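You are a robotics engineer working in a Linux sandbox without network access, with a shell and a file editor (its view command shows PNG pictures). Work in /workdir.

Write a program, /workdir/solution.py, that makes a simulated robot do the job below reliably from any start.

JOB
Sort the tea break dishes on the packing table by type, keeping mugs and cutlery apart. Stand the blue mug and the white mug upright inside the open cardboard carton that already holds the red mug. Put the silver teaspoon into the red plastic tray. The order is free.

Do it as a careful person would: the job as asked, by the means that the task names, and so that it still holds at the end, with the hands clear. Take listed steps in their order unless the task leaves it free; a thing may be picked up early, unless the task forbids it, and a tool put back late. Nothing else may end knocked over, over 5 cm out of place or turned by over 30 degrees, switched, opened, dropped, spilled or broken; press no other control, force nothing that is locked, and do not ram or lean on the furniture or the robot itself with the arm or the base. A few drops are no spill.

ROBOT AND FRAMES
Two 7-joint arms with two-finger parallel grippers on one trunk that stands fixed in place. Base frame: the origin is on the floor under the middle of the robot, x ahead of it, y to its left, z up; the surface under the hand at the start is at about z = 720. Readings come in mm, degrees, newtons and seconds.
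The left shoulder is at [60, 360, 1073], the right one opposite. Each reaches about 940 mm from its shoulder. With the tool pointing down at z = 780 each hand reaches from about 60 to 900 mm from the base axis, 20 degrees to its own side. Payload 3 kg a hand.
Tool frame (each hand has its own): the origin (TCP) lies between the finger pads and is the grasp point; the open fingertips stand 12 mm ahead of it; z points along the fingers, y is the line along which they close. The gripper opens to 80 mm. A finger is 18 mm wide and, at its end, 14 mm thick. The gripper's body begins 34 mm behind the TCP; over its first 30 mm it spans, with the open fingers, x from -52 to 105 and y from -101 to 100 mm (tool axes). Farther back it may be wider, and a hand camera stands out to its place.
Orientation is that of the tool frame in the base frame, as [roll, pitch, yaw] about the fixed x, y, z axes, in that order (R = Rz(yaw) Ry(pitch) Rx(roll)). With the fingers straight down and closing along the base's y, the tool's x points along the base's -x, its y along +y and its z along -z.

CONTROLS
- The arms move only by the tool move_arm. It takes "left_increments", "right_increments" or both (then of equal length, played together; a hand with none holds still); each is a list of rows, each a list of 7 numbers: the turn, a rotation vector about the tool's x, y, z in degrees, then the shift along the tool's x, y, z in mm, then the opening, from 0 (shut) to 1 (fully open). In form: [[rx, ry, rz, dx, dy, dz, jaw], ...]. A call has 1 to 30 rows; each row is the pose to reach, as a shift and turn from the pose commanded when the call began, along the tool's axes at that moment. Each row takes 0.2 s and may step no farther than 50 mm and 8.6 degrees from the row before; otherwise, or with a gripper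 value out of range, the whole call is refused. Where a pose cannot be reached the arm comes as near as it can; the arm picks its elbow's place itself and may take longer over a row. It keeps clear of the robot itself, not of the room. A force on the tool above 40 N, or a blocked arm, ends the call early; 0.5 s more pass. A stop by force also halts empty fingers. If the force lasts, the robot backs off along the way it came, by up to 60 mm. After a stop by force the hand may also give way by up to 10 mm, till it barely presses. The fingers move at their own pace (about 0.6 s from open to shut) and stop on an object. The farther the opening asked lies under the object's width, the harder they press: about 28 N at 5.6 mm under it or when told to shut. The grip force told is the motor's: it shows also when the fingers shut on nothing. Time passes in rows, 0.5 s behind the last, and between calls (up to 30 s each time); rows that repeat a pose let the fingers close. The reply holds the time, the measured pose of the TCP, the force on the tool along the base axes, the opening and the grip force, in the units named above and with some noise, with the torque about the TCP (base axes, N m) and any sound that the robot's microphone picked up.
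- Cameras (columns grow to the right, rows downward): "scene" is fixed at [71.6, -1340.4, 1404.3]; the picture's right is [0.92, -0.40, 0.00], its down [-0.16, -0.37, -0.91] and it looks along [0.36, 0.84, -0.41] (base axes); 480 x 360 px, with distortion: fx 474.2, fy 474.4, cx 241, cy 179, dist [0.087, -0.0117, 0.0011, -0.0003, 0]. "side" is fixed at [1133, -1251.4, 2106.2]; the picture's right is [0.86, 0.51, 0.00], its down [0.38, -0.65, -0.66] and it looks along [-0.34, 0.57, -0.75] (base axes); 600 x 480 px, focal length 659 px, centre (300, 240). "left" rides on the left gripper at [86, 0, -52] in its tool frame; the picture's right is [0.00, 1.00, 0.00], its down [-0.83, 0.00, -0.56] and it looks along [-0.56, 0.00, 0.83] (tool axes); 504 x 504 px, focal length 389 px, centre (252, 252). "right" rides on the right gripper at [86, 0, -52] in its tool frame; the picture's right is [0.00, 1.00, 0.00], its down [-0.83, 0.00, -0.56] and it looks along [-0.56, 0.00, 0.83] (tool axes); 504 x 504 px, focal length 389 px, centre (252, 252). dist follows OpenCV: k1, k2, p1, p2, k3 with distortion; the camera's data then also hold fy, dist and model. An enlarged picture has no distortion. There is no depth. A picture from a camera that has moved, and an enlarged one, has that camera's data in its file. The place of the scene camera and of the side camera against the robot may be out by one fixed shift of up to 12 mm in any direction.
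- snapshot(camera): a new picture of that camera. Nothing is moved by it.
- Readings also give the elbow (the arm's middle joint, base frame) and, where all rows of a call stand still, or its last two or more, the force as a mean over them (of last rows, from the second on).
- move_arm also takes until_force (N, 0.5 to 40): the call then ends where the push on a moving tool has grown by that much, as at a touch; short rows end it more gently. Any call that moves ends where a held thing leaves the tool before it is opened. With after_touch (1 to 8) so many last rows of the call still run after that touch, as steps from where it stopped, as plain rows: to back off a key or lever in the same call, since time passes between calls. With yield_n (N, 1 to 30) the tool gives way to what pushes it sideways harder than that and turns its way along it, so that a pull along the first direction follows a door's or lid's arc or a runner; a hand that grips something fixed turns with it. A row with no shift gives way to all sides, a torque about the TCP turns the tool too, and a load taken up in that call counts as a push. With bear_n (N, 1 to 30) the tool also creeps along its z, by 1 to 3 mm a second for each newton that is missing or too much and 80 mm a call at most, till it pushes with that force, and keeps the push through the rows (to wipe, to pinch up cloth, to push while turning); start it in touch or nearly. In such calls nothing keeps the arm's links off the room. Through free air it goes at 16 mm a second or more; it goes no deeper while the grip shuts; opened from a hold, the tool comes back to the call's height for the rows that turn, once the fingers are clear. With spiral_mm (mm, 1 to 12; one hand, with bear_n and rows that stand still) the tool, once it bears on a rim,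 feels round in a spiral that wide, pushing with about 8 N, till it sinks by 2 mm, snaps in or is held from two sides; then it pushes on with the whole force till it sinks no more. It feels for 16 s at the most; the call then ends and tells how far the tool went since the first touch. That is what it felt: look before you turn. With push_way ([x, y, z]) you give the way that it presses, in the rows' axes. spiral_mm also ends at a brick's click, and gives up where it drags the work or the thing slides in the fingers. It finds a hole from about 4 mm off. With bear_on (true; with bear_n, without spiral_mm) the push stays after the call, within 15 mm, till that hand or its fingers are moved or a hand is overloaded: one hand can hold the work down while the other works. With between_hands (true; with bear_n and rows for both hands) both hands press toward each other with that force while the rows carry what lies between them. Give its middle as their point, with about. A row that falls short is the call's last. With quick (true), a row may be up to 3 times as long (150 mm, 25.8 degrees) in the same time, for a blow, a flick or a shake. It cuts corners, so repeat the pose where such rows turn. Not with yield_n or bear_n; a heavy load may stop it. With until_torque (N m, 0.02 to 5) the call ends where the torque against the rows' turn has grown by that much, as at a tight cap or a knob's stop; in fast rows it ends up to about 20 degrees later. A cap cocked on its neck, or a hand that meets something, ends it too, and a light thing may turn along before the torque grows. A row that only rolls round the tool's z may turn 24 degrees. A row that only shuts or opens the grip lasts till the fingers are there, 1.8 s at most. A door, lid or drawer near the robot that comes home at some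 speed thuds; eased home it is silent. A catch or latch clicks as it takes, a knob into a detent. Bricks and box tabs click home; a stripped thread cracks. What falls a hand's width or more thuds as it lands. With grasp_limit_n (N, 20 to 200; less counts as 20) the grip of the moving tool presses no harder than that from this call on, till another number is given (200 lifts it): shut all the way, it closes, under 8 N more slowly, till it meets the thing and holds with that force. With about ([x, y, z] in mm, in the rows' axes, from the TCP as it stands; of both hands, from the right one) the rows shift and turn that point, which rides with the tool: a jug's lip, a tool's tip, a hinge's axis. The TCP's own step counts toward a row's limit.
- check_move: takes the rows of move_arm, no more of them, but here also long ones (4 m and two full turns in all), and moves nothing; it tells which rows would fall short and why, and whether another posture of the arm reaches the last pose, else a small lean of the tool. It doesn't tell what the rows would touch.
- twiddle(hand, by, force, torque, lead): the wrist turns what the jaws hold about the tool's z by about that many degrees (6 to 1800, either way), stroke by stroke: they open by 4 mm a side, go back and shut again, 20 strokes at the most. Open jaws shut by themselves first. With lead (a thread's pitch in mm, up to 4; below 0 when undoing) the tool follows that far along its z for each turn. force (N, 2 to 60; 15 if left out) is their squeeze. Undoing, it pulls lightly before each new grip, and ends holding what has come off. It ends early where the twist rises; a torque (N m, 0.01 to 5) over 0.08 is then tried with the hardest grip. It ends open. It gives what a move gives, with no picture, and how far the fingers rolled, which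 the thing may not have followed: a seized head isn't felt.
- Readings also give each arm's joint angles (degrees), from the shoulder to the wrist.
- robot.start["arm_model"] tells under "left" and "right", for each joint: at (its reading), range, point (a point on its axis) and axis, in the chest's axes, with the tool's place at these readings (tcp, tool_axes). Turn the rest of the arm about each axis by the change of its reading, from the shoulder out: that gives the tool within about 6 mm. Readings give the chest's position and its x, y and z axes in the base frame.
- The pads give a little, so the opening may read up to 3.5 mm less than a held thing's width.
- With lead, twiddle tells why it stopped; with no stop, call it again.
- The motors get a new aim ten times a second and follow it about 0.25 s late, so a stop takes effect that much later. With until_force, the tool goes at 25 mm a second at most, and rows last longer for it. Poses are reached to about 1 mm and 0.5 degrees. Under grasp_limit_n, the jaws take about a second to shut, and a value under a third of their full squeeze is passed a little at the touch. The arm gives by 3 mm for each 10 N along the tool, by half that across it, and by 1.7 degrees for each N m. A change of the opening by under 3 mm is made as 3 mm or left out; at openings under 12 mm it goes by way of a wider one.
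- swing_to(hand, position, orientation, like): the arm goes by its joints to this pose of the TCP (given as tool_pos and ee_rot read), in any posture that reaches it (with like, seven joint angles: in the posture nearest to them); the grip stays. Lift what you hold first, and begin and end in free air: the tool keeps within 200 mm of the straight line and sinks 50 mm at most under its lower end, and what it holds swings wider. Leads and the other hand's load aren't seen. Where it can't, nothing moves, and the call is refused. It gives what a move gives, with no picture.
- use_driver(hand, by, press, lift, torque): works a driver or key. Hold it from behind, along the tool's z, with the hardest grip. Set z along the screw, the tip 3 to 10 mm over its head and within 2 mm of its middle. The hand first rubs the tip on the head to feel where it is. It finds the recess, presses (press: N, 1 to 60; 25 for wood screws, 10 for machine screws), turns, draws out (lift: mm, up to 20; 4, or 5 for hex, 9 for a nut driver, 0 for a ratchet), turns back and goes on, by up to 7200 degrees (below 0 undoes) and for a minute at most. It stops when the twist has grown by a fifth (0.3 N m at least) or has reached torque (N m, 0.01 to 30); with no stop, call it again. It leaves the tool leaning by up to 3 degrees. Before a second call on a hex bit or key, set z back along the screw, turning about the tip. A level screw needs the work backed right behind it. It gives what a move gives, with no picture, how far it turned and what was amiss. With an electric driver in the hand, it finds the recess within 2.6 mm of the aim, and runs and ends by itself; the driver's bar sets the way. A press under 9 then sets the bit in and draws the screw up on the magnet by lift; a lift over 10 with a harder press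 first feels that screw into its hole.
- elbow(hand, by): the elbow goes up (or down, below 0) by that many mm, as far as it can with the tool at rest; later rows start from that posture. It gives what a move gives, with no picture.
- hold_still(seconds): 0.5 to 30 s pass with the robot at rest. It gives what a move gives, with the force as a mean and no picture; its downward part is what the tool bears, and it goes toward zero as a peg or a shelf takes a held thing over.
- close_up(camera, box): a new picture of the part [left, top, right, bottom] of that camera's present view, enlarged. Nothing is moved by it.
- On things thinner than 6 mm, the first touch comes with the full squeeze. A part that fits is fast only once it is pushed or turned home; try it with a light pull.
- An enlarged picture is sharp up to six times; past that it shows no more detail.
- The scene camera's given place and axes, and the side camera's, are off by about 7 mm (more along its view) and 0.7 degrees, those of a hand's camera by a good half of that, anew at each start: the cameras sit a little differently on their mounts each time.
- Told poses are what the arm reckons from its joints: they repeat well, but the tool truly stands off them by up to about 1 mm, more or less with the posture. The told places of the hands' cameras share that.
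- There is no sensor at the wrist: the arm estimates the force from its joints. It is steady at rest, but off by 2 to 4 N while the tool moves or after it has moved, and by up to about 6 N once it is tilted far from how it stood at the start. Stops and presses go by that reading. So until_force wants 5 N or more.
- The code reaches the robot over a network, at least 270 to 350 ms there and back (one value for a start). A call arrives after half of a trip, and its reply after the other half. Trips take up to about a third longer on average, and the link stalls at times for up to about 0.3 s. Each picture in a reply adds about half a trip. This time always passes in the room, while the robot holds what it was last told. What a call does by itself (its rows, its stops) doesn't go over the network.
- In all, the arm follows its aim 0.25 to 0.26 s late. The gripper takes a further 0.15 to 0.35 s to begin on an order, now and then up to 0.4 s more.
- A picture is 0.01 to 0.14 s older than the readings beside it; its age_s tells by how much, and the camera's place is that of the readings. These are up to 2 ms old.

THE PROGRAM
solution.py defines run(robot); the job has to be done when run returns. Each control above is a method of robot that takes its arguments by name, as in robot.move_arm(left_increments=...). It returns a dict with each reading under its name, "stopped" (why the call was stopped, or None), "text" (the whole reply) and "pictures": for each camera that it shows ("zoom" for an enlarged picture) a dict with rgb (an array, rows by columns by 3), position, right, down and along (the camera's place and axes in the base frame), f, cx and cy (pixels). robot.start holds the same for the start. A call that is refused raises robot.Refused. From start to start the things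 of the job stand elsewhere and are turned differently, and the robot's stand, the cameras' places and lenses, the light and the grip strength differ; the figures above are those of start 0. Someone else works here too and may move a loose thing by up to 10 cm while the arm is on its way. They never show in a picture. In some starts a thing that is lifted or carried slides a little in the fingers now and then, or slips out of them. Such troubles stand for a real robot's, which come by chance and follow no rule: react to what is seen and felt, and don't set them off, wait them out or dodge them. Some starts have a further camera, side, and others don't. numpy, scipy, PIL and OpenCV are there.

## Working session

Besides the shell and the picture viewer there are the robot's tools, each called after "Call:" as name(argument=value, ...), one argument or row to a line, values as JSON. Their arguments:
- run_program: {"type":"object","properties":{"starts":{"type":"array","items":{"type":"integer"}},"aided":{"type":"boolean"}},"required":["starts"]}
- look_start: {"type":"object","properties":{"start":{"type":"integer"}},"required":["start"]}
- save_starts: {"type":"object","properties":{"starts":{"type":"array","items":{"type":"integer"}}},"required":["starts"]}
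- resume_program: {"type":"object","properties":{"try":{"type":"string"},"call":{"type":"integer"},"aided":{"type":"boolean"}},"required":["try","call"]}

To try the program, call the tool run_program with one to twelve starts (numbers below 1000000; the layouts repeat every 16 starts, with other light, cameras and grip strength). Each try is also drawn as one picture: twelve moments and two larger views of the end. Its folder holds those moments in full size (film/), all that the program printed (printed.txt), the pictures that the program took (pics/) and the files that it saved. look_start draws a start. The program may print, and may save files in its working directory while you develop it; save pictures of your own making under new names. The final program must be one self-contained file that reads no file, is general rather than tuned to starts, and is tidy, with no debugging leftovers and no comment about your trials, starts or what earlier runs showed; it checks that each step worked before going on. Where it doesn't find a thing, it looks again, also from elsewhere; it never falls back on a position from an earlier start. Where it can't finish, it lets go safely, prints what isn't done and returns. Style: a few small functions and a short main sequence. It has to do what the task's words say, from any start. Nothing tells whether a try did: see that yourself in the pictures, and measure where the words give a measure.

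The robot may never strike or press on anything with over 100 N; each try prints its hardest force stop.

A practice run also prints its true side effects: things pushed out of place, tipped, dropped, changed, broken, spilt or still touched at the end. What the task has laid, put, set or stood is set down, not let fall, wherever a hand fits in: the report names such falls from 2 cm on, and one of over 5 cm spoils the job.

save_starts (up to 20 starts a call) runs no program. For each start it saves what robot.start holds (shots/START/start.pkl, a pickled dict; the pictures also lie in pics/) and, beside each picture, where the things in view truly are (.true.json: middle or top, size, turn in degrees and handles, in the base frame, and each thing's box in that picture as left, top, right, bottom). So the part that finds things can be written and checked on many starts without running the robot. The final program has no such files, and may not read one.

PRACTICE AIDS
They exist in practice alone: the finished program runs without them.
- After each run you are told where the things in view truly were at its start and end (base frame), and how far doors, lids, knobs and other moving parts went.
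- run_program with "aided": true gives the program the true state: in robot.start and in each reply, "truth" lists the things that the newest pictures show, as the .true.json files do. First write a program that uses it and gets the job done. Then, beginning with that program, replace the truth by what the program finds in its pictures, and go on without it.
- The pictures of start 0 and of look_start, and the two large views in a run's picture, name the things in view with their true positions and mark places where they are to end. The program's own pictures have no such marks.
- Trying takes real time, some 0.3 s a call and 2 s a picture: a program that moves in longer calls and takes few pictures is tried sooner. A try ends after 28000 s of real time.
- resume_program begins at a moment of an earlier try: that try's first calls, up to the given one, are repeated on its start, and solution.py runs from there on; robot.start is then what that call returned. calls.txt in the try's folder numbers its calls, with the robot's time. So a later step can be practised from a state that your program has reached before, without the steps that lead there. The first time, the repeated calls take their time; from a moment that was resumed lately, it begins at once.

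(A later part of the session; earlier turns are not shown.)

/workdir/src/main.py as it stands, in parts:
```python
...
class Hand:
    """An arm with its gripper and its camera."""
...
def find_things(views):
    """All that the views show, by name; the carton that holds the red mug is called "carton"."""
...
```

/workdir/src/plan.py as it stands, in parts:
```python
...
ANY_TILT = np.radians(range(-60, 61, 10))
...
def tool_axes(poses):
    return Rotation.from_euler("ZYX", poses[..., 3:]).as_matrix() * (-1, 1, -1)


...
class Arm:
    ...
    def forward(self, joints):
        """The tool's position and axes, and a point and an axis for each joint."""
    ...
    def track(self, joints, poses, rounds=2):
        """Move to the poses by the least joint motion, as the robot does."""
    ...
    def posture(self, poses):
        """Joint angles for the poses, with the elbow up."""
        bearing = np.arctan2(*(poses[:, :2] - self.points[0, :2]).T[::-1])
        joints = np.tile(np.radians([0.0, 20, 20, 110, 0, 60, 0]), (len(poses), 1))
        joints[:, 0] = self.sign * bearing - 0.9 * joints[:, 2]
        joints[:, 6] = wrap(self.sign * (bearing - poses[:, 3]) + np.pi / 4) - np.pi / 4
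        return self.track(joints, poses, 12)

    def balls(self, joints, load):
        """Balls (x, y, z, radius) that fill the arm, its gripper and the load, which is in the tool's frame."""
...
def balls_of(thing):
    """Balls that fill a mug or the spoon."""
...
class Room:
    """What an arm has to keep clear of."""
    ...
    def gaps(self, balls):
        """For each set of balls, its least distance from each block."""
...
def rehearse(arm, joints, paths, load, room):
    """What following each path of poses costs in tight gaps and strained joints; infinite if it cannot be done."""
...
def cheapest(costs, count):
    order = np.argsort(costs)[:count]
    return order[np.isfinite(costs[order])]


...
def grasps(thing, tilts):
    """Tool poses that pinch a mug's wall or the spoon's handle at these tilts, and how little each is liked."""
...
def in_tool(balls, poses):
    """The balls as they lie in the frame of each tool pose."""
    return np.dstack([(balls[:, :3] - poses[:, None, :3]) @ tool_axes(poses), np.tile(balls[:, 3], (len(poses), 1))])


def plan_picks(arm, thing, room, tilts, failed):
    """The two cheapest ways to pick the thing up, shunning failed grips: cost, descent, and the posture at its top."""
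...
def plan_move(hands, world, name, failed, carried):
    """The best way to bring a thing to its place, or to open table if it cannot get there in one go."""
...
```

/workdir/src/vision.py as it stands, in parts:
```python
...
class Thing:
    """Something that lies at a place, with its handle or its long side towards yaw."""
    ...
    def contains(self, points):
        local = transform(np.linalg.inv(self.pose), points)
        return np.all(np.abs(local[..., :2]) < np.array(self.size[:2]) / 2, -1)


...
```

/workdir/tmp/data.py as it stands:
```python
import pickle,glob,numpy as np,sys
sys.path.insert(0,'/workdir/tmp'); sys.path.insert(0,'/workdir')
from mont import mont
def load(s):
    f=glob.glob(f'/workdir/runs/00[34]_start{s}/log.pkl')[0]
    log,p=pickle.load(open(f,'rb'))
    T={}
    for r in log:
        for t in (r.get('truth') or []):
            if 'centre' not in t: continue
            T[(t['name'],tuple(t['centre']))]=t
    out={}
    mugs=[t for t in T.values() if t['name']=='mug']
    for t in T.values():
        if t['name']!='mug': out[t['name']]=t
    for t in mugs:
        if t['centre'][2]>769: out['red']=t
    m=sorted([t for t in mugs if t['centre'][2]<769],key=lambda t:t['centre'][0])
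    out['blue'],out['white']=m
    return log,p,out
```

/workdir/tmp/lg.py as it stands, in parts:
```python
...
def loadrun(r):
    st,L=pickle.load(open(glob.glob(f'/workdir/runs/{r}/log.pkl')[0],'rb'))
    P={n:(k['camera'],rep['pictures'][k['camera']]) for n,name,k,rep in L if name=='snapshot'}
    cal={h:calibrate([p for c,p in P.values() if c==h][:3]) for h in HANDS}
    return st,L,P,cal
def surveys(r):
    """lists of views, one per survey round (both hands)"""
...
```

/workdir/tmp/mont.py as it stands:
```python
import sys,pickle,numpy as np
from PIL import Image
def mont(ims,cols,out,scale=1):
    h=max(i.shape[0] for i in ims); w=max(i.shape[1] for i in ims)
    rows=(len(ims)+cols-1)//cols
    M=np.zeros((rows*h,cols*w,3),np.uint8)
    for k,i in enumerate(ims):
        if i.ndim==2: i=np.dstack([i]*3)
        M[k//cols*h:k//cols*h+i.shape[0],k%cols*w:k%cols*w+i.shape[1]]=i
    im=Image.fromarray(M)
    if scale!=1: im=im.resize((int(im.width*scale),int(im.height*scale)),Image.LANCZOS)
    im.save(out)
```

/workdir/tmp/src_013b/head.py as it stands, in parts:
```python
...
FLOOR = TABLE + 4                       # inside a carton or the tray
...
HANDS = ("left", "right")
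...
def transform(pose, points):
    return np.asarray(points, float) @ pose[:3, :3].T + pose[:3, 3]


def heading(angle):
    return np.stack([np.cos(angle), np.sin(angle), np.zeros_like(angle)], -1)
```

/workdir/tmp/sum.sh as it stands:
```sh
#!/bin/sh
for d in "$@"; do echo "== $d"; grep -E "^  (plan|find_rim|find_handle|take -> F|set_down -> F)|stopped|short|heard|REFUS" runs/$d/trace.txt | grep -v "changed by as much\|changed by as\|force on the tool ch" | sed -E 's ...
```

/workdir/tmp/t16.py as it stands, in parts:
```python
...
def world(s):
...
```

```bash
cd /workdir && grep -n "" runs/017_start30/trace.txt | sed -n '/spoon/,$p' | grep -v "snap" | tail -90 | cut -c1-190 | head -60
```

```text
94:  find_things -> red[796, 443]@-90 blue[762, 258]@-69 white[629, -114]@-117 carton[729, 331]@82 carton[1194, -354]@-5 tray[513, -398]@8 spoon[429, 41]@150 (6s)
95:  plan_move -> left cost 50 way 5 pick [649, -145, 786, 213, 0, 0] hov [629, -110, 896, 213, 0, 0] place [690, 334, 790, 172, 0, 0] (5s)
96:81 move_ l 216.5 [400.3, 760.5, 1299.7] w 39.8 0.0 F [-0.2, -2.2, -2.0] 
97:82 swing l 220.4 [629.6, -109.9, 1139.5] w 39.8 0.1 F [-1.7, -1.1, 0.2] 
98:83 move_ l 224.0 [649.1, -145.5, 847.0] w 39.8 0.2 F [-2.2, -1.7, -0.9] 
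100:  find_rim -> None (0s)
101:  take -> False (39s)
102:85 move_ l 226.1 [648.9, -145.2, 846.3] w 39.8 0.1 F [-1.7, -2.0, -0.4] 
103:86 move_ l 229.5 [629.4, -109.1, 1139.3] w 39.8 0.1 F [-1.3, -2.7, -0.4] 
104:87 swing l 233.6 [400.3, 759.9, 1300.4] w 39.8 0.0 F [0.9, -1.9, -0.1] 
105:88 move_ l 237.6 [429.2, 100.8, 1401.0] w 80.0 0.1 F [-1.1, -2.3, -1.1] 
107:90 move_ l 240.6 [521.7, 419.3, 1358.6] w 80.0 0.1 F [-2.3, -0.7, -1.7] 
109:92 move_ l 242.7 [429.7, 328.9, 1399.8] w 80.0 0.0 F [0.6, -2.0, -1.0] 
111:94 swing l 247.5 [400.1, 760.2, 1300.3] w 80.0 0.1 F [1.0, -0.8, 0.3] 
112:95 move_ r 251.4 [450.2, -120.6, 1347.9] w 80.0 0.1 F [-3.0, -0.1, -2.5] 
114:97 move_ r 253.9 [530.8, -329.2, 1329.6] w 80.0 0.1 F [-2.8, 1.8, -1.6] 
116:99 move_ r 256.6 [428.6, -400.5, 1400.4] w 80.0 0.0 F [-2.4, -0.5, -1.8] 
118:101 swing r 261.2 [400.4, -760.1, 1300.3] w 80.0 0.0 F [-1.2, 2.2, -1.4] 
119:  find_spoon -> spoon[429, 41]@150 (4s)
120:  find_things -> red[796, 443]@-90 blue[762, 258]@-69 white[545, -74]@-114 carton[730, 331]@82 carton[1200, -354]@-5 tray[513, -399]@8 spoon[429, 41]@150 (6s)
121:  plan_move -> left cost 39 way 5 pick [509, -78, 791, 636, 10, 0] hov [511, -97, 899, 636, 10, 0] place [728, 332, 795, 802, 10, 0] (3s)
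122:102 move_ l 272.4 [400.2, 759.9, 1300.3] w 39.8 0.1 F [-1.4, -1.3, 0.0] 
123:103 swing l 276.4 [510.6, -97.1, 1139.9] w 39.8 0.2 F [0.6, -0.3, 1.0] 
124:104 move_ l 279.7 [508.7, -87.8, 850.0] w 39.8 0.1 F [-0.2, -1.5, 0.5] 
126:  find_rim -> white[542, -70]@-114 (0s)
127:106 move_ l 281.4 [506.4, -84.6, 850.5] w 39.8 0.0 F [-0.6, -2.0, -0.5] 
128:107 move_ l 286.3 [505.1, -75.3, 801.6] w 39.8 0.0 F [-1.0, -1.4, -0.5] 
129:108 move_ l 288.2 [505.3, -73.7, 790.7] w 39.8 0.1 F [-0.6, -2.5, 0.4] 
130:109 move_ l 290.3 [505.6, -73.7, 792.1] w 4.7 36.9 F [0.5, -1.6, 2.3] 
131:  take -> True (51s)
132:110 move_ l 291.8 [509.6, -88.1, 848.1] w 4.7 37.1 F [0.1, 0.4, -3.4] 
133:111 move_ l 293.2 [510.5, -96.3, 899.2] w 4.7 37.2 F [-1.4, -2.3, -4.4] 
134:112 move_ l 296.1 [510.6, -97.7, 1140.0] w 4.7 37.1 F [-0.1, -0.3, -3.9] 
135:113 move_ l 301.0 [683.6, 245.7, 1140.7] w 4.7 37.2 F [-5.3, -3.7, -3.3] 
136:114 move_ l 302.9 [727.2, 331.7, 1139.9] w 4.7 37.2 F [-1.8, -2.4, -3.3] 
137:115 move_ l 304.9 [726.9, 331.5, 994.8] w 4.7 36.7 F [-3.1, -1.9, -3.2] 
138:116 move_ l 309.9 [727.2, 332.1, 898.3] w 4.7 36.8 F [-2.0, -1.5, -2.9] 
139:117 move_ l 312.5 [728.0, 331.4, 854.4] w 4.7 37.6 F [-1.3, -0.6, -2.1] 
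140:118 move_ l 317.4 [726.9, 331.9, 804.8] w 4.7 37.2 F [-0.9, -1.4, -2.6] 
141:119 move_ l 319.5 [728.1, 331.3, 798.7] w 4.7 36.7 F [-2.9, -0.1, -3.5] stopped in row 6 (left hand): the force on the tool changed by as much as w
142:  set_down -> True (29s)
143:120 move_ l 321.4 [728.1, 331.3, 798.7] w 40.6 0.1 F [-2.3, -0.8, -1.4] 
144:121 move_ l 324.6 [726.2, 331.9, 1139.9] w 40.6 0.0 F [-0.9, -2.3, 0.0] 
145:122 swing l 328.8 [400.5, 760.2, 1300.3] w 40.6 0.1 F [-0.6, -2.9, -0.1] 
146:123 move_ l 332.9 [430.5, 99.3, 1398.0] w 80.0 0.0 F [-0.9, -0.2, 0.5] 
148:125 move_ l 336.1 [518.9, 420.5, 1359.6] w 80.0 0.1 F [-1.1, -2.1, 0.2] 
150:127 move_ l 338.1 [431.4, 329.2, 1399.4] w 80.0 0.0 F [-0.4, -1.9, 0.0] 
152:129 swing l 342.9 [399.8, 759.8, 1300.5] w 80.0 0.0 F [-0.3, 0.4, 0.3] 
153:130 move_ r 346.8 [449.5, -119.2, 1350.3] w 80.0 0.0 F [-2.6, 1.4, -2.5] 
155:132 move_ r 349.5 [530.4, -330.8, 1328.9] w 80.0 0.1 F [-2.1, 1.9, -2.2] 
157:134 move_ r 352.1 [429.5, -400.4, 1400.6] w 80.0 0.1 F [-2.3, -0.4, -0.6] 
159:136 swing r 356.7 [400.1, -760.1, 1300.1] w 80.0 0.1 F [-1.0, 0.8, -1.0] 
160:  find_spoon -> spoon[429, 41]@150 (4s)
161:  find_things -> red[796, 443]@-90 blue[762, 258]@-72 white[696, 330]@54 carton[729, 331]@82 carton[1203, -354]@-5 tray[513, -399]@8 spoon[429, 41]@150 (6s)
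162:  plan_move -> right cost 61 way 3 pick [416, 48, 733, 150, 0, 0] hov [396, 14, 843, 150, 0, 0] place [501, -390, 737, 143, 0, 0] (3s)
163:137 move_ r 367.4 [400.2, -759.9, 1299.9] w 40.2 0.1 F [-1.5, 0.3, -0.7] 
164:138 swing r 371.2 [396.1, 14.4, 1140.0] w 40.2 0.1 F [-2.5, 0.6, -1.1] 
165:139 move_ r 374.9 [415.2, 49.9, 792.5] w 40.2 0.1 F [-1.7, 0.6, -2.4] 
167:  find_handle -> spoon[430, 42]@150 (0s)
168:141 move_ r 376.6 [416.5, 49.3, 794.3] w 40.2 0.1 F [-1.3, 0.3, -2.1] 
```

View /workdir/runs/017_start30/film.png

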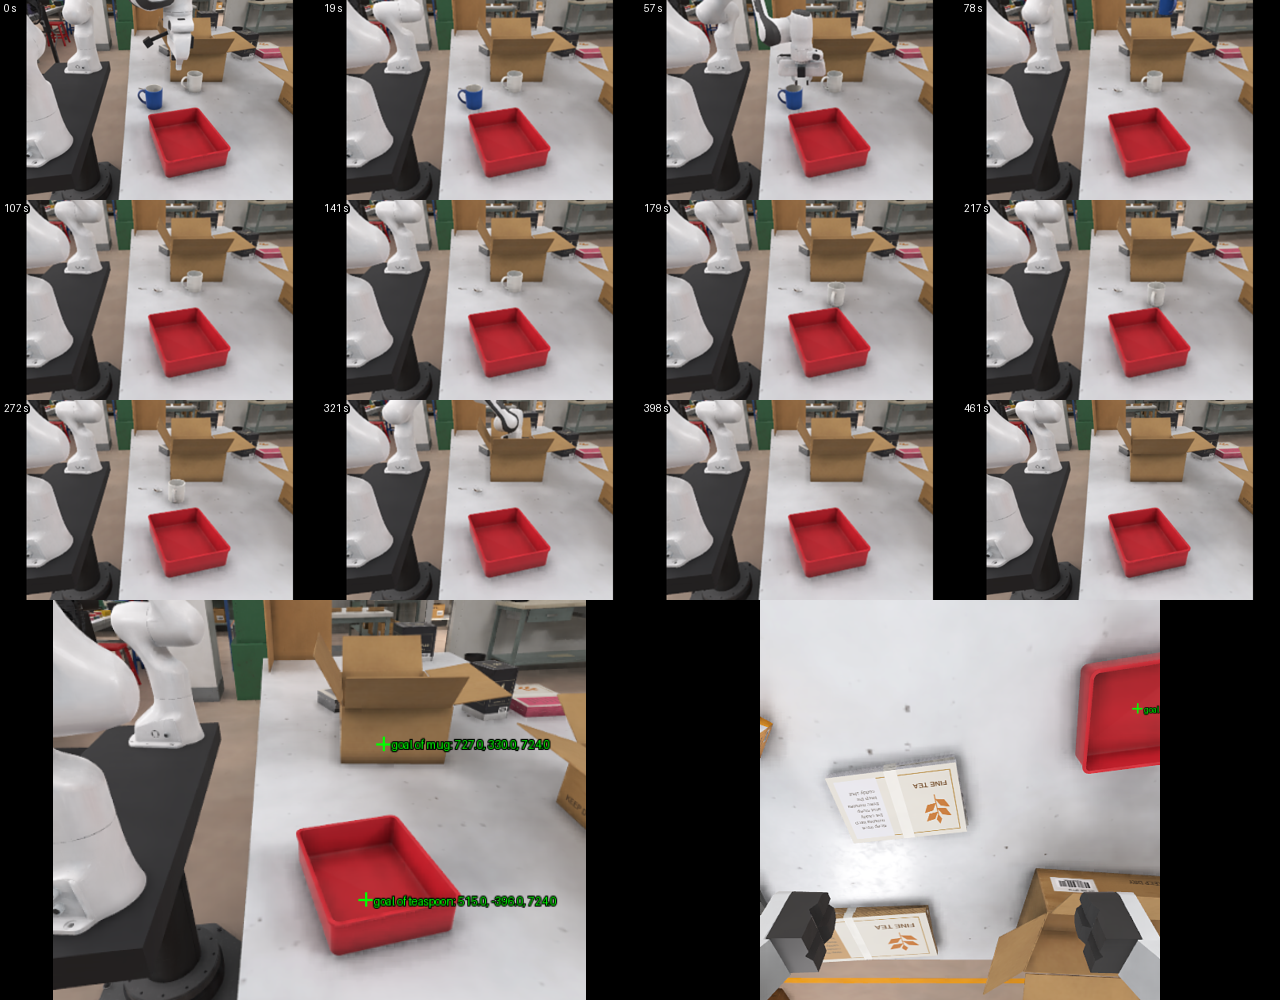

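```bash
cd /workdir && tmp/sum.sh 017_start35 017_start37; for s in 35 37; do echo; grep -v snap runs/017_start$s/trace.txt | grep -B5 -A1 "left the tool" | cut -c1-200 | sed -E 's/ F \[[^]]*\]//'; grep find_things runs/017_start$s/trace.txt | sed -E 's/carton\[[^]]*\]@-?[0-9]+ //g; s/(tray|red)\[[^]]*\]@-?[0-9]+ //g'; done
```

```text
== 017_start35
  plan_move -> left cost 15 way 5 pick [264, -218, 786, 630, 0, 0] place [518, 187, 790, 652, 0, 0]
  find_rim -> blue[302, -219]@-120
  plan_move -> right cost 144 way 2 pick [507, -124, 800, 480, -30, 0] place [533, -169, 800, 420, -30, 0]
  find_rim -> white[544, -114]@-60
  take -> False
  plan_move -> right cost 147 way 2 pick [507, -123, 800, 660, 30, 0] place [527, -187, 800, 630, 30, 0]
  find_rim -> white[540, -102]@-60
  plan_move -> right cost 70 way 5 pick [521, -183, 786, 450, 0, 0] place [484, 209, 790, 547, 0, 0]
  find_rim -> white[558, -185]@-90
113 move_ r 292.4 [522.0, -182.5, 896.7] w 0.0 22.7 stopped in row 3 (right hand): the held thing left the tool; the commanded 
  plan_move -> left cost 93 way 5 pick [469, -191, 791, 474, -10, 0] place [445, 283, 795, 532, -10, 0]
  find_rim -> white[504, -180]@-96
  plan_move -> right cost 61 way 3 pick [422, -171, 733, 60, 0, 0] place [523, -415, 737, 140, 0, 0]
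  find_handle -> spoon[414, -184]@60
174 move_ r 453.4 [421.7, -170.2, 842.9] w 0.0 22.9 stopped in row 2 (right hand): the held thing left the tool; the commanded 
  plan_move -> right cost 153 way 3 pick [440, -79, 736, 264, 40, 0] place [566, -388, 740, 230, 40, 0]
  find_handle -> spoon[439, -94]@84
== 017_start37
  plan_move -> right cost 51 way 5 pick [441, -66, 791, 426, -10, 0] place [505, 241, 795, 472, -10, 0]
  find_rim -> None
  take -> False
  plan_move -> right cost 219 way 2 pick [381, -10, 814, 291, 60, 0] place [388, -127, 814, 285, 60, 0]
  find_rim -> blue[418, 0]@96
49 move_ r 122.4 [387.3, -117.4, 834.7] w 0.0 16.4 stopped in row 5 (right hand): the held thing left the tool; the commanded 
  plan_move -> right cost 60 way 5 pick [380, -62, 791, 306, 10, 0] place [517, 218, 795, 367, 10, 0]
  find_rim -> blue[412, -44]@81
  plan_move -> right cost 85 way 2 pick [535, -279, 786, 375, 0, 0] place [507, -205, 786, 390, 0, 0]
  find_rim -> white[526, -245]@135
  plan_move -> left cost 66 way 5 pick [519, -199, 786, 228, 0, 0] place [517, 365, 790, 217, 0, 0]
  find_rim -> white[498, -176]@153
  plan_move -> left cost 95 way 2 pick [312, -136, 734, 276, 10, 0] place [363, -222, 734, 270, 10, 0]
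  find_handle -> spoon[308, -106]@-84
173 move_ l 451.2 [362.8, -221.6, 754.7] w 0.0 16.9 stopped in row 5 (left hand): the held thing left the tool; the commanded p
  plan_move -> left cost 85 way 2 pick [344, -178, 733, 276, 0, 0] place [366, -216, 733, 270, 0, 0]
  find_handle -> spoon[343, -163]@-84
  plan_move -> right cost 57 way 3 pick [366, -217, 735, 450, 20, 0] place [344, -464, 739, 329, 20, 0]
  find_handle -> spoon[366, -202]@-90

109 move_ r 285.2 [520.8, -184.8, 797.8] w 39.8 0.1 
110 move_ r 287.1 [521.9, -185.3, 786.5] w 39.8 0.0 
111 move_ r 289.2 [521.8, -185.0, 787.4] w 5.2 29.1 
  take -> True (57s)
112 move_ r 290.8 [520.5, -183.1, 845.3] w 4.5 28.6 
113 move_ r 292.4 [522.0, -182.5, 896.7] w 0.0 22.7 stopped in row 3 (right hand): the held thing left the tool; the commanded 
114 move_ r 294.6 [522.1, -182.6, 896.9] w 40.0 0.0 
--
170 move_ r 446.3 [421.8, -170.7, 744.5] w 40.0 0.1 
171 move_ r 448.2 [421.2, -171.2, 733.0] w 40.0 0.0 
172 move_ r 450.3 [421.2, -171.3, 733.2] w 5.5 29.3 
  take -> True (34s)
173 move_ r 451.8 [420.8, -171.5, 793.3] w 5.5 28.8 
174 move_ r 453.4 [421.7, -170.2, 842.9] w 0.0 22.9 stopped in row 2 (right hand): the held thing left the tool; the commanded 
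175 move_ r 455.3 [421.9, -170.2, 842.8] w 40.0 0.1 
  find_things -> blue[301, -218]@-120 white[540, -105]@-60 spoon[414, -184]@60 (11s)
  find_things -> blue[550, 198]@-102 white[540, -106]@-60 spoon[414, -184]@60 (8s)
  find_things -> blue[550, 197]@-102 white[539, -104]@-60 spoon[414, -184]@60 (6s)
  find_things -> blue[550, 197]@-102 white[558, -183]@-90 spoon[414, -184]@60 (6s)
  find_things -> blue[550, 197]@-102 white[503, -176]@-96 spoon[414, -184]@60 (8s)
  find_things -> blue[550, 198]@-102 white[442, 318]@-42 spoon[414, -184]@60 (6s)
  find_things -> blue[550, 197]@-102 white[443, 318]@-42 spoon[438, -94]@84 (9s)
  find_things -> blue[550, 197]@-102 white[442, 318]@-42 spoon[558, -397]@48 (6s)

45 move_ r 115.8 [387.3, -23.6, 820.5] w 40.0 0.1 
46 move_ r 117.7 [383.0, -13.8, 813.8] w 40.0 0.0 
47 move_ r 119.6 [383.1, -14.0, 814.0] w 6.4 20.9 
  take -> True (51s)
48 move_ r 120.7 [380.9, -9.6, 834.1] w 6.4 20.8 
49 move_ r 122.4 [387.3, -117.4, 834.7] w 0.0 16.4 stopped in row 5 (right hand): the held thing left the tool; the commanded 
50 move_ r 124.3 [387.1, -117.0, 834.5] w 40.0 0.1 
--
169 move_ l 444.8 [310.8, -137.6, 743.6] w 40.0 0.1 
170 move_ l 446.4 [311.7, -136.2, 733.9] w 40.0 0.1 
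171 move_ l 448.3 [311.7, -136.1, 734.0] w 6.7 20.9 
  take -> True (37s)
172 move_ l 449.3 [312.1, -135.2, 753.0] w 6.7 21.2 
173 move_ l 451.2 [362.8, -221.6, 754.7] w 0.0 16.9 stopped in row 5 (left hand): the held thing left the tool; the commanded p
174 move_ l 453.2 [362.8, -221.7, 754.7] w 40.0 0.2 
  find_things -> blue[407, -51]@96 white[525, -243]@135 spoon[309, -103]@-84 (6s)
  find_things -> blue[416, 3]@96 white[525, -243]@135 spoon[309, -106]@-84 (6s)
  find_things -> blue[410, -40]@81 white[526, -243]@135 spoon[309, -103]@-84 (6s)
  find_things -> blue[509, 248]@138 white[525, -243]@135 spoon[309, -106]@-84 (7s)
  find_things -> blue[510, 248]@138 white[491, -174]@153 spoon[309, -106]@-84 (10s)
  find_things -> blue[510, 248]@138 white[497, 388]@135 spoon[309, -106]@-84 (6s)
  find_things -> blue[509, 248]@138 white[496, 388]@135 spoon[342, -163]@-84 (6s)
  find_things -> blue[509, 248]@138 white[497, 388]@135 spoon[366, -202]@-90 (6s)
  find_things -> blue[509, 248]@138 white[498, 388]@135 spoon[348, -466]@150 (6s)
```

```bash
cd /workdir && cat tmp/lg.py; cat tmp/mc.py; grep -v snap runs/017_start39/trace.txt | grep -A8 "find_handle" | cut -c1-160;  grep -v snap runs/017_start30/trace.txt | grep -A9 "find_handle" | cut -c1-160
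```

```text
import pickle,sys,glob,numpy as np,cv2
sys.path.insert(0,'/workdir/tmp')
from mont import mont
exec(''.join(open(f'/workdir/src/{n}.py').read() for n in ('head','vision','plan','main')))
def loadrun(r):
    st,L=pickle.load(open(glob.glob(f'/workdir/runs/{r}/log.pkl')[0],'rb'))
    P={n:(k['camera'],rep['pictures'][k['camera']]) for n,name,k,rep in L if name=='snapshot'}
    cal={h:calibrate([p for c,p in P.values() if c==h][:3]) for h in HANDS}
    return st,L,P,cal
def surveys(r):
    """lists of views, one per survey round (both hands)"""
    st,L,P,cal=loadrun(r); w={'left':80,'right':80}; op=[]
    for n,name,k,rep in L:
        if name=='snapshot':
            if w[k['camera']]>70: op.append(n)
        else:
            for h in HANDS: w[h]=rep.get(h+'_grip_width',w[h])
    return [(op[i:i+6],[View(P[n][1],*cal[P[n][0]]) for n in op[i:i+6]]) for i in range(0,len(op),6)]
if __name__=='__main__':
    ims=[]
    for a in sys.argv[3:]:
        r,ns=a.split(':'); st,L,P,cal=loadrun(r)
        for n in ns.split(','):
            im=P[int(n)][1]['rgb'].copy(); cv2.putText(im,f'{r} {n}',(5,18),0,0.6,(255,255,0),2); ims.append(im)
    mont(ims,int(sys.argv[1]),'/workdir/tmp/a.png',float(sys.argv[2]))
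from t16 import *
def free(W,n,t):
    if t.place[0]<275 or any(W[k].contains(t.place) for k in('carton','other')): return False
    b=balls_of(t); b=b[b[:,2]<900]
    return Room([o for k,o in W.items() if k!=n]).gaps(b[None]).min()>3
mode=sys.argv[1]
for seed in (range(int(sys.argv[2]),int(sys.argv[3])) if sys.argv[2]!='-' else map(int,sys.argv[3:])):
    rng=np.random.default_rng(seed); s=seed%16; H,W=world(s)
    n=mode if mode in W else 'spoon'
    done={'blue':[], 'white':['blue'],'spoon':['blue','white']}[n]
    for i,k in enumerate(done): W[k]=replace(W[k],place=W['carton'].place+(-10-20*i,10-110*i,4))
    if mode=='drop':
        p=plan_move(H,W,'spoon',[],[]); t0=pinched(W['spoon'],p.pick[-1])
    for _ in range(200):
        if mode=='drop':
            u=rng.uniform(); pose=p.way[-2]+(p.way[-1]-p.way[-2])*u; turn=pose[3]-p.pick[-1,3]
            place=(pose[:3]+Rotation.from_euler('z',turn).apply(t0.place-p.pick[-1,:3])+rng.normal(0,12,3))*(1,1,0)+(0,0,720)
            t=replace(t0,place=place,yaw=t0.yaw+turn+rng.normal(0,0.3))
            if W['tray'].contains(place): continue
        else:
            t=replace(W[n],place=W[n].place+rng.uniform(50,100)*heading(rng.uniform(0,7)),yaw=W[n].yaw+rng.normal(0,0.3))
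            if W['tray'].contains(t.place): continue
        if free(W,n,t): break
    else: continue
    W[n]=t; print(seed,s,n,t.place[:2].round(),round(np.degrees(t.yaw)),end=' ')
    solve(H,W); print(flush=True)
  find_handle -> spoon[503, -130]@24 (0s)
92 move_ r 245.6 [492.9, -134.0, 792.8] w 39.6 0.1 F [-1.4, -1.8, 0.2] 
93 move_ r 250.4 [501.3, -131.0, 744.1] w 39.6 0.1 F [-2.1, -1.4, 1.2] 
94 move_ r 252.1 [503.2, -130.2, 733.7] w 39.6 0.1 F [-1.3, 0.4, 0.9] 
95 move_ r 254.0 [503.2, -130.2, 733.7] w 0.0 35.0 F [-1.3, 0.3, 0.8] 
  take -> False (45s)
96 move_ r 256.1 [503.2, -130.2, 733.7] w 40.0 0.0 F [-1.3, 0.3, 0.9] 
97 move_ r 260.3 [485.7, -227.6, 1139.5] w 40.0 0.0 F [-1.9, -1.0, -0.1] 
98 swing r 264.7 [400.1, -760.7, 1300.0] w 40.0 0.1 F [-2.2, 0.5, -0.9] 
  find_handle -> spoon[430, 42]@150 (0s)
141 move_ r 376.6 [416.5, 49.3, 794.3] w 40.2 0.1 F [-1.3, 0.3, -2.1] 
142 move_ r 381.4 [416.7, 49.0, 744.6] w 40.2 0.0 F [-3.0, 2.5, 0.2] 
143 move_ r 383.3 [415.7, 49.9, 732.7] w 40.2 0.0 F [-1.6, 1.7, 0.2] 
144 move_ r 385.1 [415.9, 49.7, 733.0] w 5.5 37.3 F [-1.9, 1.7, -0.1] 
  take -> True (32s)
145 move_ r 386.6 [416.4, 48.6, 792.6] w 5.5 36.7 F [-2.0, 1.2, -2.0] 
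146 move_ r 388.1 [395.4, 13.9, 843.3] w 7.0 0.0 F [-1.2, 0.0, -2.2] 
147 move_ r 389.0 [397.1, 7.2, 843.0] w 0.0 28.6 F [-1.7, 0.5, -1.9] stopped in row 1 (right hand): the held thing left the tool; the commanded  heard: thud, th
148 move_ r 391.0 [396.9, 7.4, 843.0] w 40.2 0.2 F [-1.8, 0.7, -1.5] 
```

```bash
cd /workdir && cat tmp/t16.py && cat > tmp/t30.py <<'EOF'
from lg import *
st,L,P,cal=loadrun('017_start39')
sv=surveys('017_start39'); W=find_things(sv[-1][1])
class R: start=st
H=[Hand(R,h) for h in HANDS]
pickle.dump((st,{k:(v.name,v.place,v.yaw,v.size,v.flaps) for k,v in W.items()}),open('/workdir/tmp/w39.pkl','wb'))
for k,v in W.items(): print(k,v.place.round(),np.degrees(v.yaw).round(),np.round(v.size),np.degrees(v.flaps).round())
thing=W['spoon']; room=Room([o for k,o in W.items() if k!='spoon'])
for h in H:
    poses,dis=grasps(thing,ANY_TILT); balls=balls_of(thing)-(0,0,0,6)
    c=rehearse(h.arm,h.arm.posture(poses),poses[:,None],in_tool(balls,poses),room)
    print(h.name,'feasible grasps',np.isfinite(c).sum(),len(c))
    for i in cheapest(c+dis,6): print('   ',np.r_[poses[i,:3],np.degrees(poses[i,3:])].round(),round(c[i]),round(dis[i]))
    pk=plan_picks(h.arm,thing,room,ANY_TILT,[])
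    print(' picks',[(round(c),np.r_[p[-1,:3],np.degrees(p[-1,3:])].round()) for c,p,j in pk])
EOF
cd tmp && python t30.py && python lg.py 3 0.8 017_start39:$(python - <<'EOF'
from lg import *
print(','.join(map(str,surveys('017_start39')[-1][0])))
EOF
)
```

```text
from lg import *
import data,time
from rim1 import axis
def world(s):
    log,p,T=data.load(s); c=np.array(T['wide carton']['centre'][:2]); R=np.radians
    W={'carton':Thing('carton',np.r_[c,720],R(82),(420,300,172),tuple(R([44,60,44,10]))),
       'other':Thing('carton',np.r_[c+(430,-674),720],R(85),(400,300,152),tuple(R([30,20,30,30]))),
       'tray':Thing('tray',np.r_[T['reject tray']['centre'][:2],720],R(T['reject tray']['yaw']),TRAY_SIZE),
       'red':Thing('red',np.r_[c+(66,113),724],R(-90)),
       'spoon':Thing('spoon',np.r_[T['teaspoon']['centre'][:2],720],R(T['teaspoon']['yaw']+180))}
    for k in('blue','white'): W[k]=Thing(k,np.r_[axis(T[k]),720],R(T[k]['yaw']))
    class Rb: start=log[0]
    return [Hand(Rb,h) for h in HANDS],W
def solve(H,W):
    C=[]
    for it in range(6):
        name,p=next(((n,p) for n in undone(W) if (p:=plan_move(H,W,n,[],C))),(None,None))
        if not p: break
        C.append(name)
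        W[name]=pinched(W[name],p.pick[-1]); turn=p.drop[-1,3]-p.pick[-1,3]
        W[name]=replace(W[name],place=(p.drop[-1,:3]+Rotation.from_euler('z',turn).apply(W[name].place-p.pick[-1,:3]))*(1,1,0)+(0,0,720),yaw=W[name].yaw+turn)
        print(f'| {name} {p.hand.name[0]} {p.cost:.0f}',*np.round(np.degrees(p.pick[-1,4:])).astype(int),{2:'skim',3:'low',5:''}[len(p.way)],'RELAY' if name in undone(W) else '',end=' ')
    print('FAIL '+str(undone(W)) if undone(W) else '',end=' ')
if __name__=='__main__':
  for s in map(int,sys.argv[1:]):
    H,W=world(s); t=time.time(); print(s,end=' '); solve(H,W); print(round(time.time()-t),flush=True)
blue [572. 212. 724.] 213.0 [] []
red [637. 328. 724.] 270.0 [] []
white [560. 113. 724.] 222.0 [] []
carton [570. 216. 720.] 82.0 [416. 296. 172.] [43. 58. 43. 11.]
carton 1 [ 991. -468.  720.] 85.0 [405. 277. 159.] [19. 15. 34. 34.]
tray [ 621. -506.  720.] 3.0 [206. 246.  70.] []
spoon [ 591. -103.  720.] 30.0 [] []
left feasible grasps 0 520
 picks []
right feasible grasps 3 520
    [604. -96. 736. 210.  30.   0.] 40 22
    [ 591. -103.  736.  210.   30.    0.] 31 37
    [617. -88. 736. 210.  30.   0.] 61 25
 picks []
```

View /workdir/tmp/a.png

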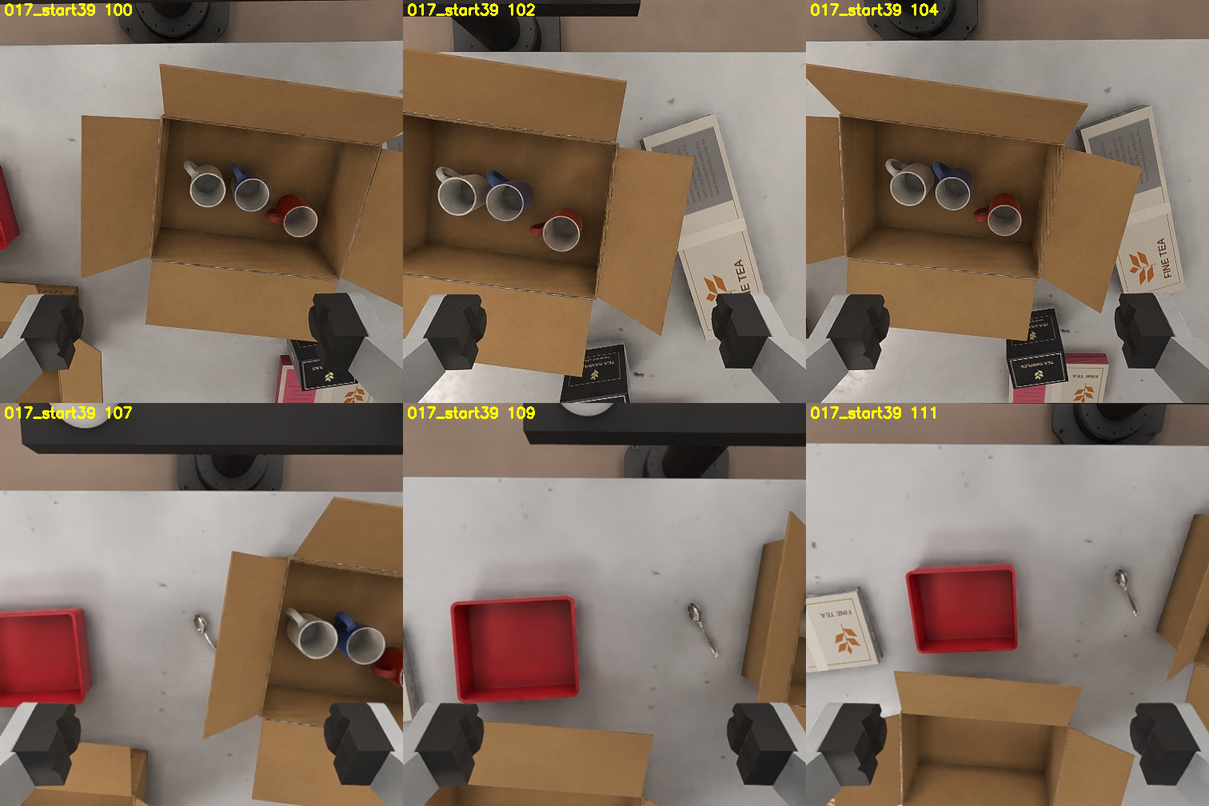

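```bash
cd /workdir/tmp && cat > t31.py <<'EOF'
from lg import *
st,w=pickle.load(open('w39.pkl','rb')); W={k:Thing(*v) for k,v in w.items()}
class R: start=st
H=[Hand(R,h) for h in HANDS]
thing=W['spoon']; room=Room([o for k,o in W.items() if k!='spoon'])
print(np.degrees(H[1].arm.limits).round())
for h in H[1:]:
  arm=h.arm
  for yaw in (70,250,50,230,-10,170):
    for pitch in (-40,-30,-20,-10,10,20,30,40):
        p=np.array([[*transform(thing.pose,(0,0,15)),np.radians(yaw),np.radians(pitch),0]])
        if tool_axes(p)[0,1,2]<-0.1: continue
        j=arm.track(arm.posture(p),p); b=arm.balls(j,np.zeros((1,1,4)))[0]
        g=room.gaps(b[:,None]); i,k=np.unravel_index(g.argmin(),g.shape)
        body=b[:-7]
        m=np.degrees(np.minimum(j-arm.limits[0],arm.limits[1]-j))[0]-8
        print(yaw,pitch,'gap',g.min().round(),'ball',i,'block',k,'table',(body[:,2]-body[:,3]-FLOOR).min().round(),'slack',m.min().round(),m.argmin(),np.degrees(j[0]).round(),'err',np.linalg.norm(arm.forward(j)[0]-p[:,:3]).round())
EOF
python t31.py
```

```text
[[-164.  -99. -164.   25. -164.  -33. -209.]
 [ 164.   99.  164.  174.  164.  179.  119.]]
70 -40 gap 3.0 ball 2 block 15 table -25.0 slack 16.0 5 [-27.  61.  50. 125.  23.  -9. -97.] err 0.0
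70 -30 gap -5.0 ball 2 block 15 table -6.0 slack 21.0 5 [-13.  50.  37. 125.  17.  -4. -79.] err 0.0
70 -20 gap -10.0 ball 3 block 15 table 13.0 slack 29.0 5 [ -0.  44.  23. 123.   5.   4. -59.] err 0.0
70 -10 gap -19.0 ball 3 block 15 table 30.0 slack 39.0 5 [ 10.  41.  14. 119.  -6.  14. -44.] err 0.0
250 10 gap -19.0 ball 3 block 15 table 42.0 slack -23.0 6 [  10.   41.   14.  119.   -6.   14. -224.] err 0.0
250 20 gap -10.0 ball 3 block 15 table 33.0 slack -38.0 6 [  -0.   44.   23.  123.    5.    4. -239.] err 0.0
250 30 gap -5.0 ball 2 block 15 table 22.0 slack -58.0 6 [ -13.   50.   37.  125.   17.   -4. -259.] err 0.0
250 40 gap 3.0 ball 2 block 15 table 11.0 slack -76.0 6 [ -27.   61.   50.  125.   23.   -9. -277.] err 0.0
50 -40 gap 27.0 ball 3 block 15 table -25.0 slack -2.0 5 [-17.  58.  38. 129.   3. -27. -55.] err 0.0
50 -30 gap 12.0 ball 3 block 15 table -6.0 slack 9.0 5 [ -3.  48.  26. 128.   1. -16. -40.] err 0.0
50 -20 gap -0.0 ball 3 block 15 table 13.0 slack 21.0 5 [  8.  43.  15. 125.  -4.  -4. -28.] err 0.0
50 -10 gap -17.0 ball 35 block 15 table 30.0 slack 35.0 5 [ 13.  41.  10. 121. -10.  10. -19.] err 0.0
230 10 gap -17.0 ball 35 block 15 table 42.0 slack 2.0 6 [  13.   41.   10.  121.  -10.   10. -199.] err 0.0
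230 20 gap -0.0 ball 3 block 15 table 33.0 slack -7.0 6 [   8.   43.   15.  125.   -4.   -4. -208.] err 0.0
230 30 gap 12.0 ball 3 block 15 table 22.0 slack -19.0 6 [  -3.   48.   26.  128.    1.  -16. -220.] err 0.0
230 40 gap 27.0 ball 3 block 15 table 11.0 slack -34.0 6 [ -17.   58.   38.  129.    3.  -27. -235.] err 0.0
-10 -30 gap -28.0 ball 35 block 15 table -6.0 slack 11.0 6 [ 61.  50. -39. 121. -49.  -9. 100.] err 0.0
-10 -20 gap -41.0 ball 35 block 15 table 13.0 slack 28.0 5 [ 39.  42. -16. 121. -39.   3.  77.] err 0.0
-10 -10 gap -48.0 ball 35 block 15 table 30.0 slack 39.0 5 [ 24.  40.   0. 119. -25.  14.  59.] err 0.0
-10 10 gap -45.0 ball 35 block 15 table 42.0 slack 47.0 1 [ 11.  44.  14. 108.  -7.  37.  38.] err 0.0
-10 20 gap -52.0 ball 2 block 15 table 33.0 slack 43.0 1 [  8.  48.  16. 101.  -2.  50.  33.] err 0.0
-10 30 gap -49.0 ball 2 block 15 table 22.0 slack 38.0 1 [ 7. 53. 17. 91.  1. 64. 30.] err 0.0
-10 40 gap -51.0 ball 2 block 15 table 11.0 slack 32.0 1 [ 7. 59. 17. 80.  4. 77. 28.] err 0.0
170 -40 gap -51.0 ball 2 block 15 table -25.0 slack 32.0 1 [   7.   59.   17.   80.    4.   77. -152.] err 0.0
170 -30 gap -49.0 ball 2 block 15 table -6.0 slack 38.0 1 [   7.   53.   17.   91.    1.   64. -150.] err 0.0
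170 -20 gap -52.0 ball 2 block 15 table 13.0 slack 43.0 1 [   8.   48.   16.  101.   -2.   50. -147.] err 0.0
170 -10 gap -45.0 ball 35 block 15 table 30.0 slack 47.0 1 [  11.   44.   14.  108.   -7.   37. -142.] err 0.0
170 10 gap -48.0 ball 35 block 15 table 42.0 slack 39.0 5 [  24.   40.    0.  119.  -25.   14. -121.] err 0.0
170 20 gap -41.0 ball 35 block 15 table 33.0 slack 28.0 5 [  39.   42.  -16.  121.  -39.    3. -103.] err 0.0
170 30 gap -28.0 ball 35 block 15 table 22.0 slack 16.0 5 [ 61.  50. -39. 121. -49.  -9. -80.] err 0.0
```

```bash
cd /workdir/tmp && nproc && sed -i 's/undone(W)/[n for n in GOALS if not in_place(W,n)]/g' t16.py && cat > t32.py <<'EOF'
# share of spoon poses near obstacles for which no pick exists
import os; os.environ['OMP_NUM_THREADS']=os.environ['OPENBLAS_NUM_THREADS']='1'
from t16 import *
from multiprocessing import Pool
def case(seed):
    rng=np.random.default_rng(seed); s=seed%16; H,W=world(s)
    for i,k in enumerate(('blue','white')): W[k]=replace(W[k],place=W['carton'].place+(-10-20*i,10-110*i,4))
    room=Room([o for k,o in W.items() if k!='spoon'])
    for _ in range(300):
        u=rng.uniform()*(seed//16%2)
        t=replace(W['spoon'],place=W['spoon'].place*(1-u)+W['tray'].place*u+rng.uniform(40,110)*heading(rng.uniform(0,7)),yaw=rng.uniform(0,6.28))
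        if t.place[0]>270 and not any(W[k].contains(t.place) for k in('carton','other','tray')) and room.gaps(balls_of(t)[None]).min()>1: break
    else: return None
    W['spoon']=t
    return H,W,room
def one(seed):
    c=case(seed)
    if not c: return None
    H,W,room=c; t=W['spoon']; t0=time.time()
    p=plan_move(H,W,'spoon',[],[])
    g=room.gaps(balls_of(t)[None])[0]
    near={k:round(float(Room([W[k]]).gaps(balls_of(t)[None])[0,3:].min())) for k in('tray','carton')}
    return seed,(p.cost if p else np.inf),t.place[:2].round(),round(np.degrees(t.yaw)),near,time.time()-t0
if __name__=='__main__':
    seeds=range(int(sys.argv[1]),int(sys.argv[2])) if sys.argv[1]!='-' else list(map(int,sys.argv[2:]))
    R=[r for r in Pool(os.cpu_count()).map(one,seeds,1) if r]
    bad=[r for r in R if not np.isfinite(r[1])]
    for r in bad: print(r[0],'moved' if r[0]//16%2==0 else 'dropped',*r[2:5])
    print(len(bad),'of',len(R),'mean cost',np.mean([r[1] for r in R if np.isfinite(r[1])]).round(),'time',np.mean([r[5] for r in R]).round(1))
EOF
time python t32.py 0 256
```

```text
2
0 moved [618.  23.] 6 {'tray': 322, 'carton': 44}
1 moved [407. 175.] 341 {'tray': 450, 'carton': 17}
23 dropped [ 633. -322.] 41 {'tray': 7, 'carton': 262}
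32 moved [492.  44.] 116 {'tray': 295, 'carton': 2}
39 moved [546. -67.] 110 {'tray': 248, 'carton': 11}
103 moved [517. -77.] 310 {'tray': 250, 'carton': 36}
106 moved [403. -74.] 167 {'tray': 443, 'carton': 102}
108 moved [414. -61.] 126 {'tray': 286, 'carton': 31}
128 moved [489.  14.] 145 {'tray': 284, 'carton': 57}
160 moved [511.  47.] 3 {'tray': 349, 'carton': 38}
199 moved [572. -88.] 48 {'tray': 239, 'carton': 32}
231 moved [548. -41.] 147 {'tray': 294, 'carton': 15}
234 moved [347. -40.] 107 {'tray': 425, 'carton': 26}
252 dropped [ 425. -100.] 359 {'tray': 288, 'carton': 105}
14 of 256 mean cost 92.0 time 3.5
real	7m33.621s
user	12m51.228s
sys	1m19.158s
```

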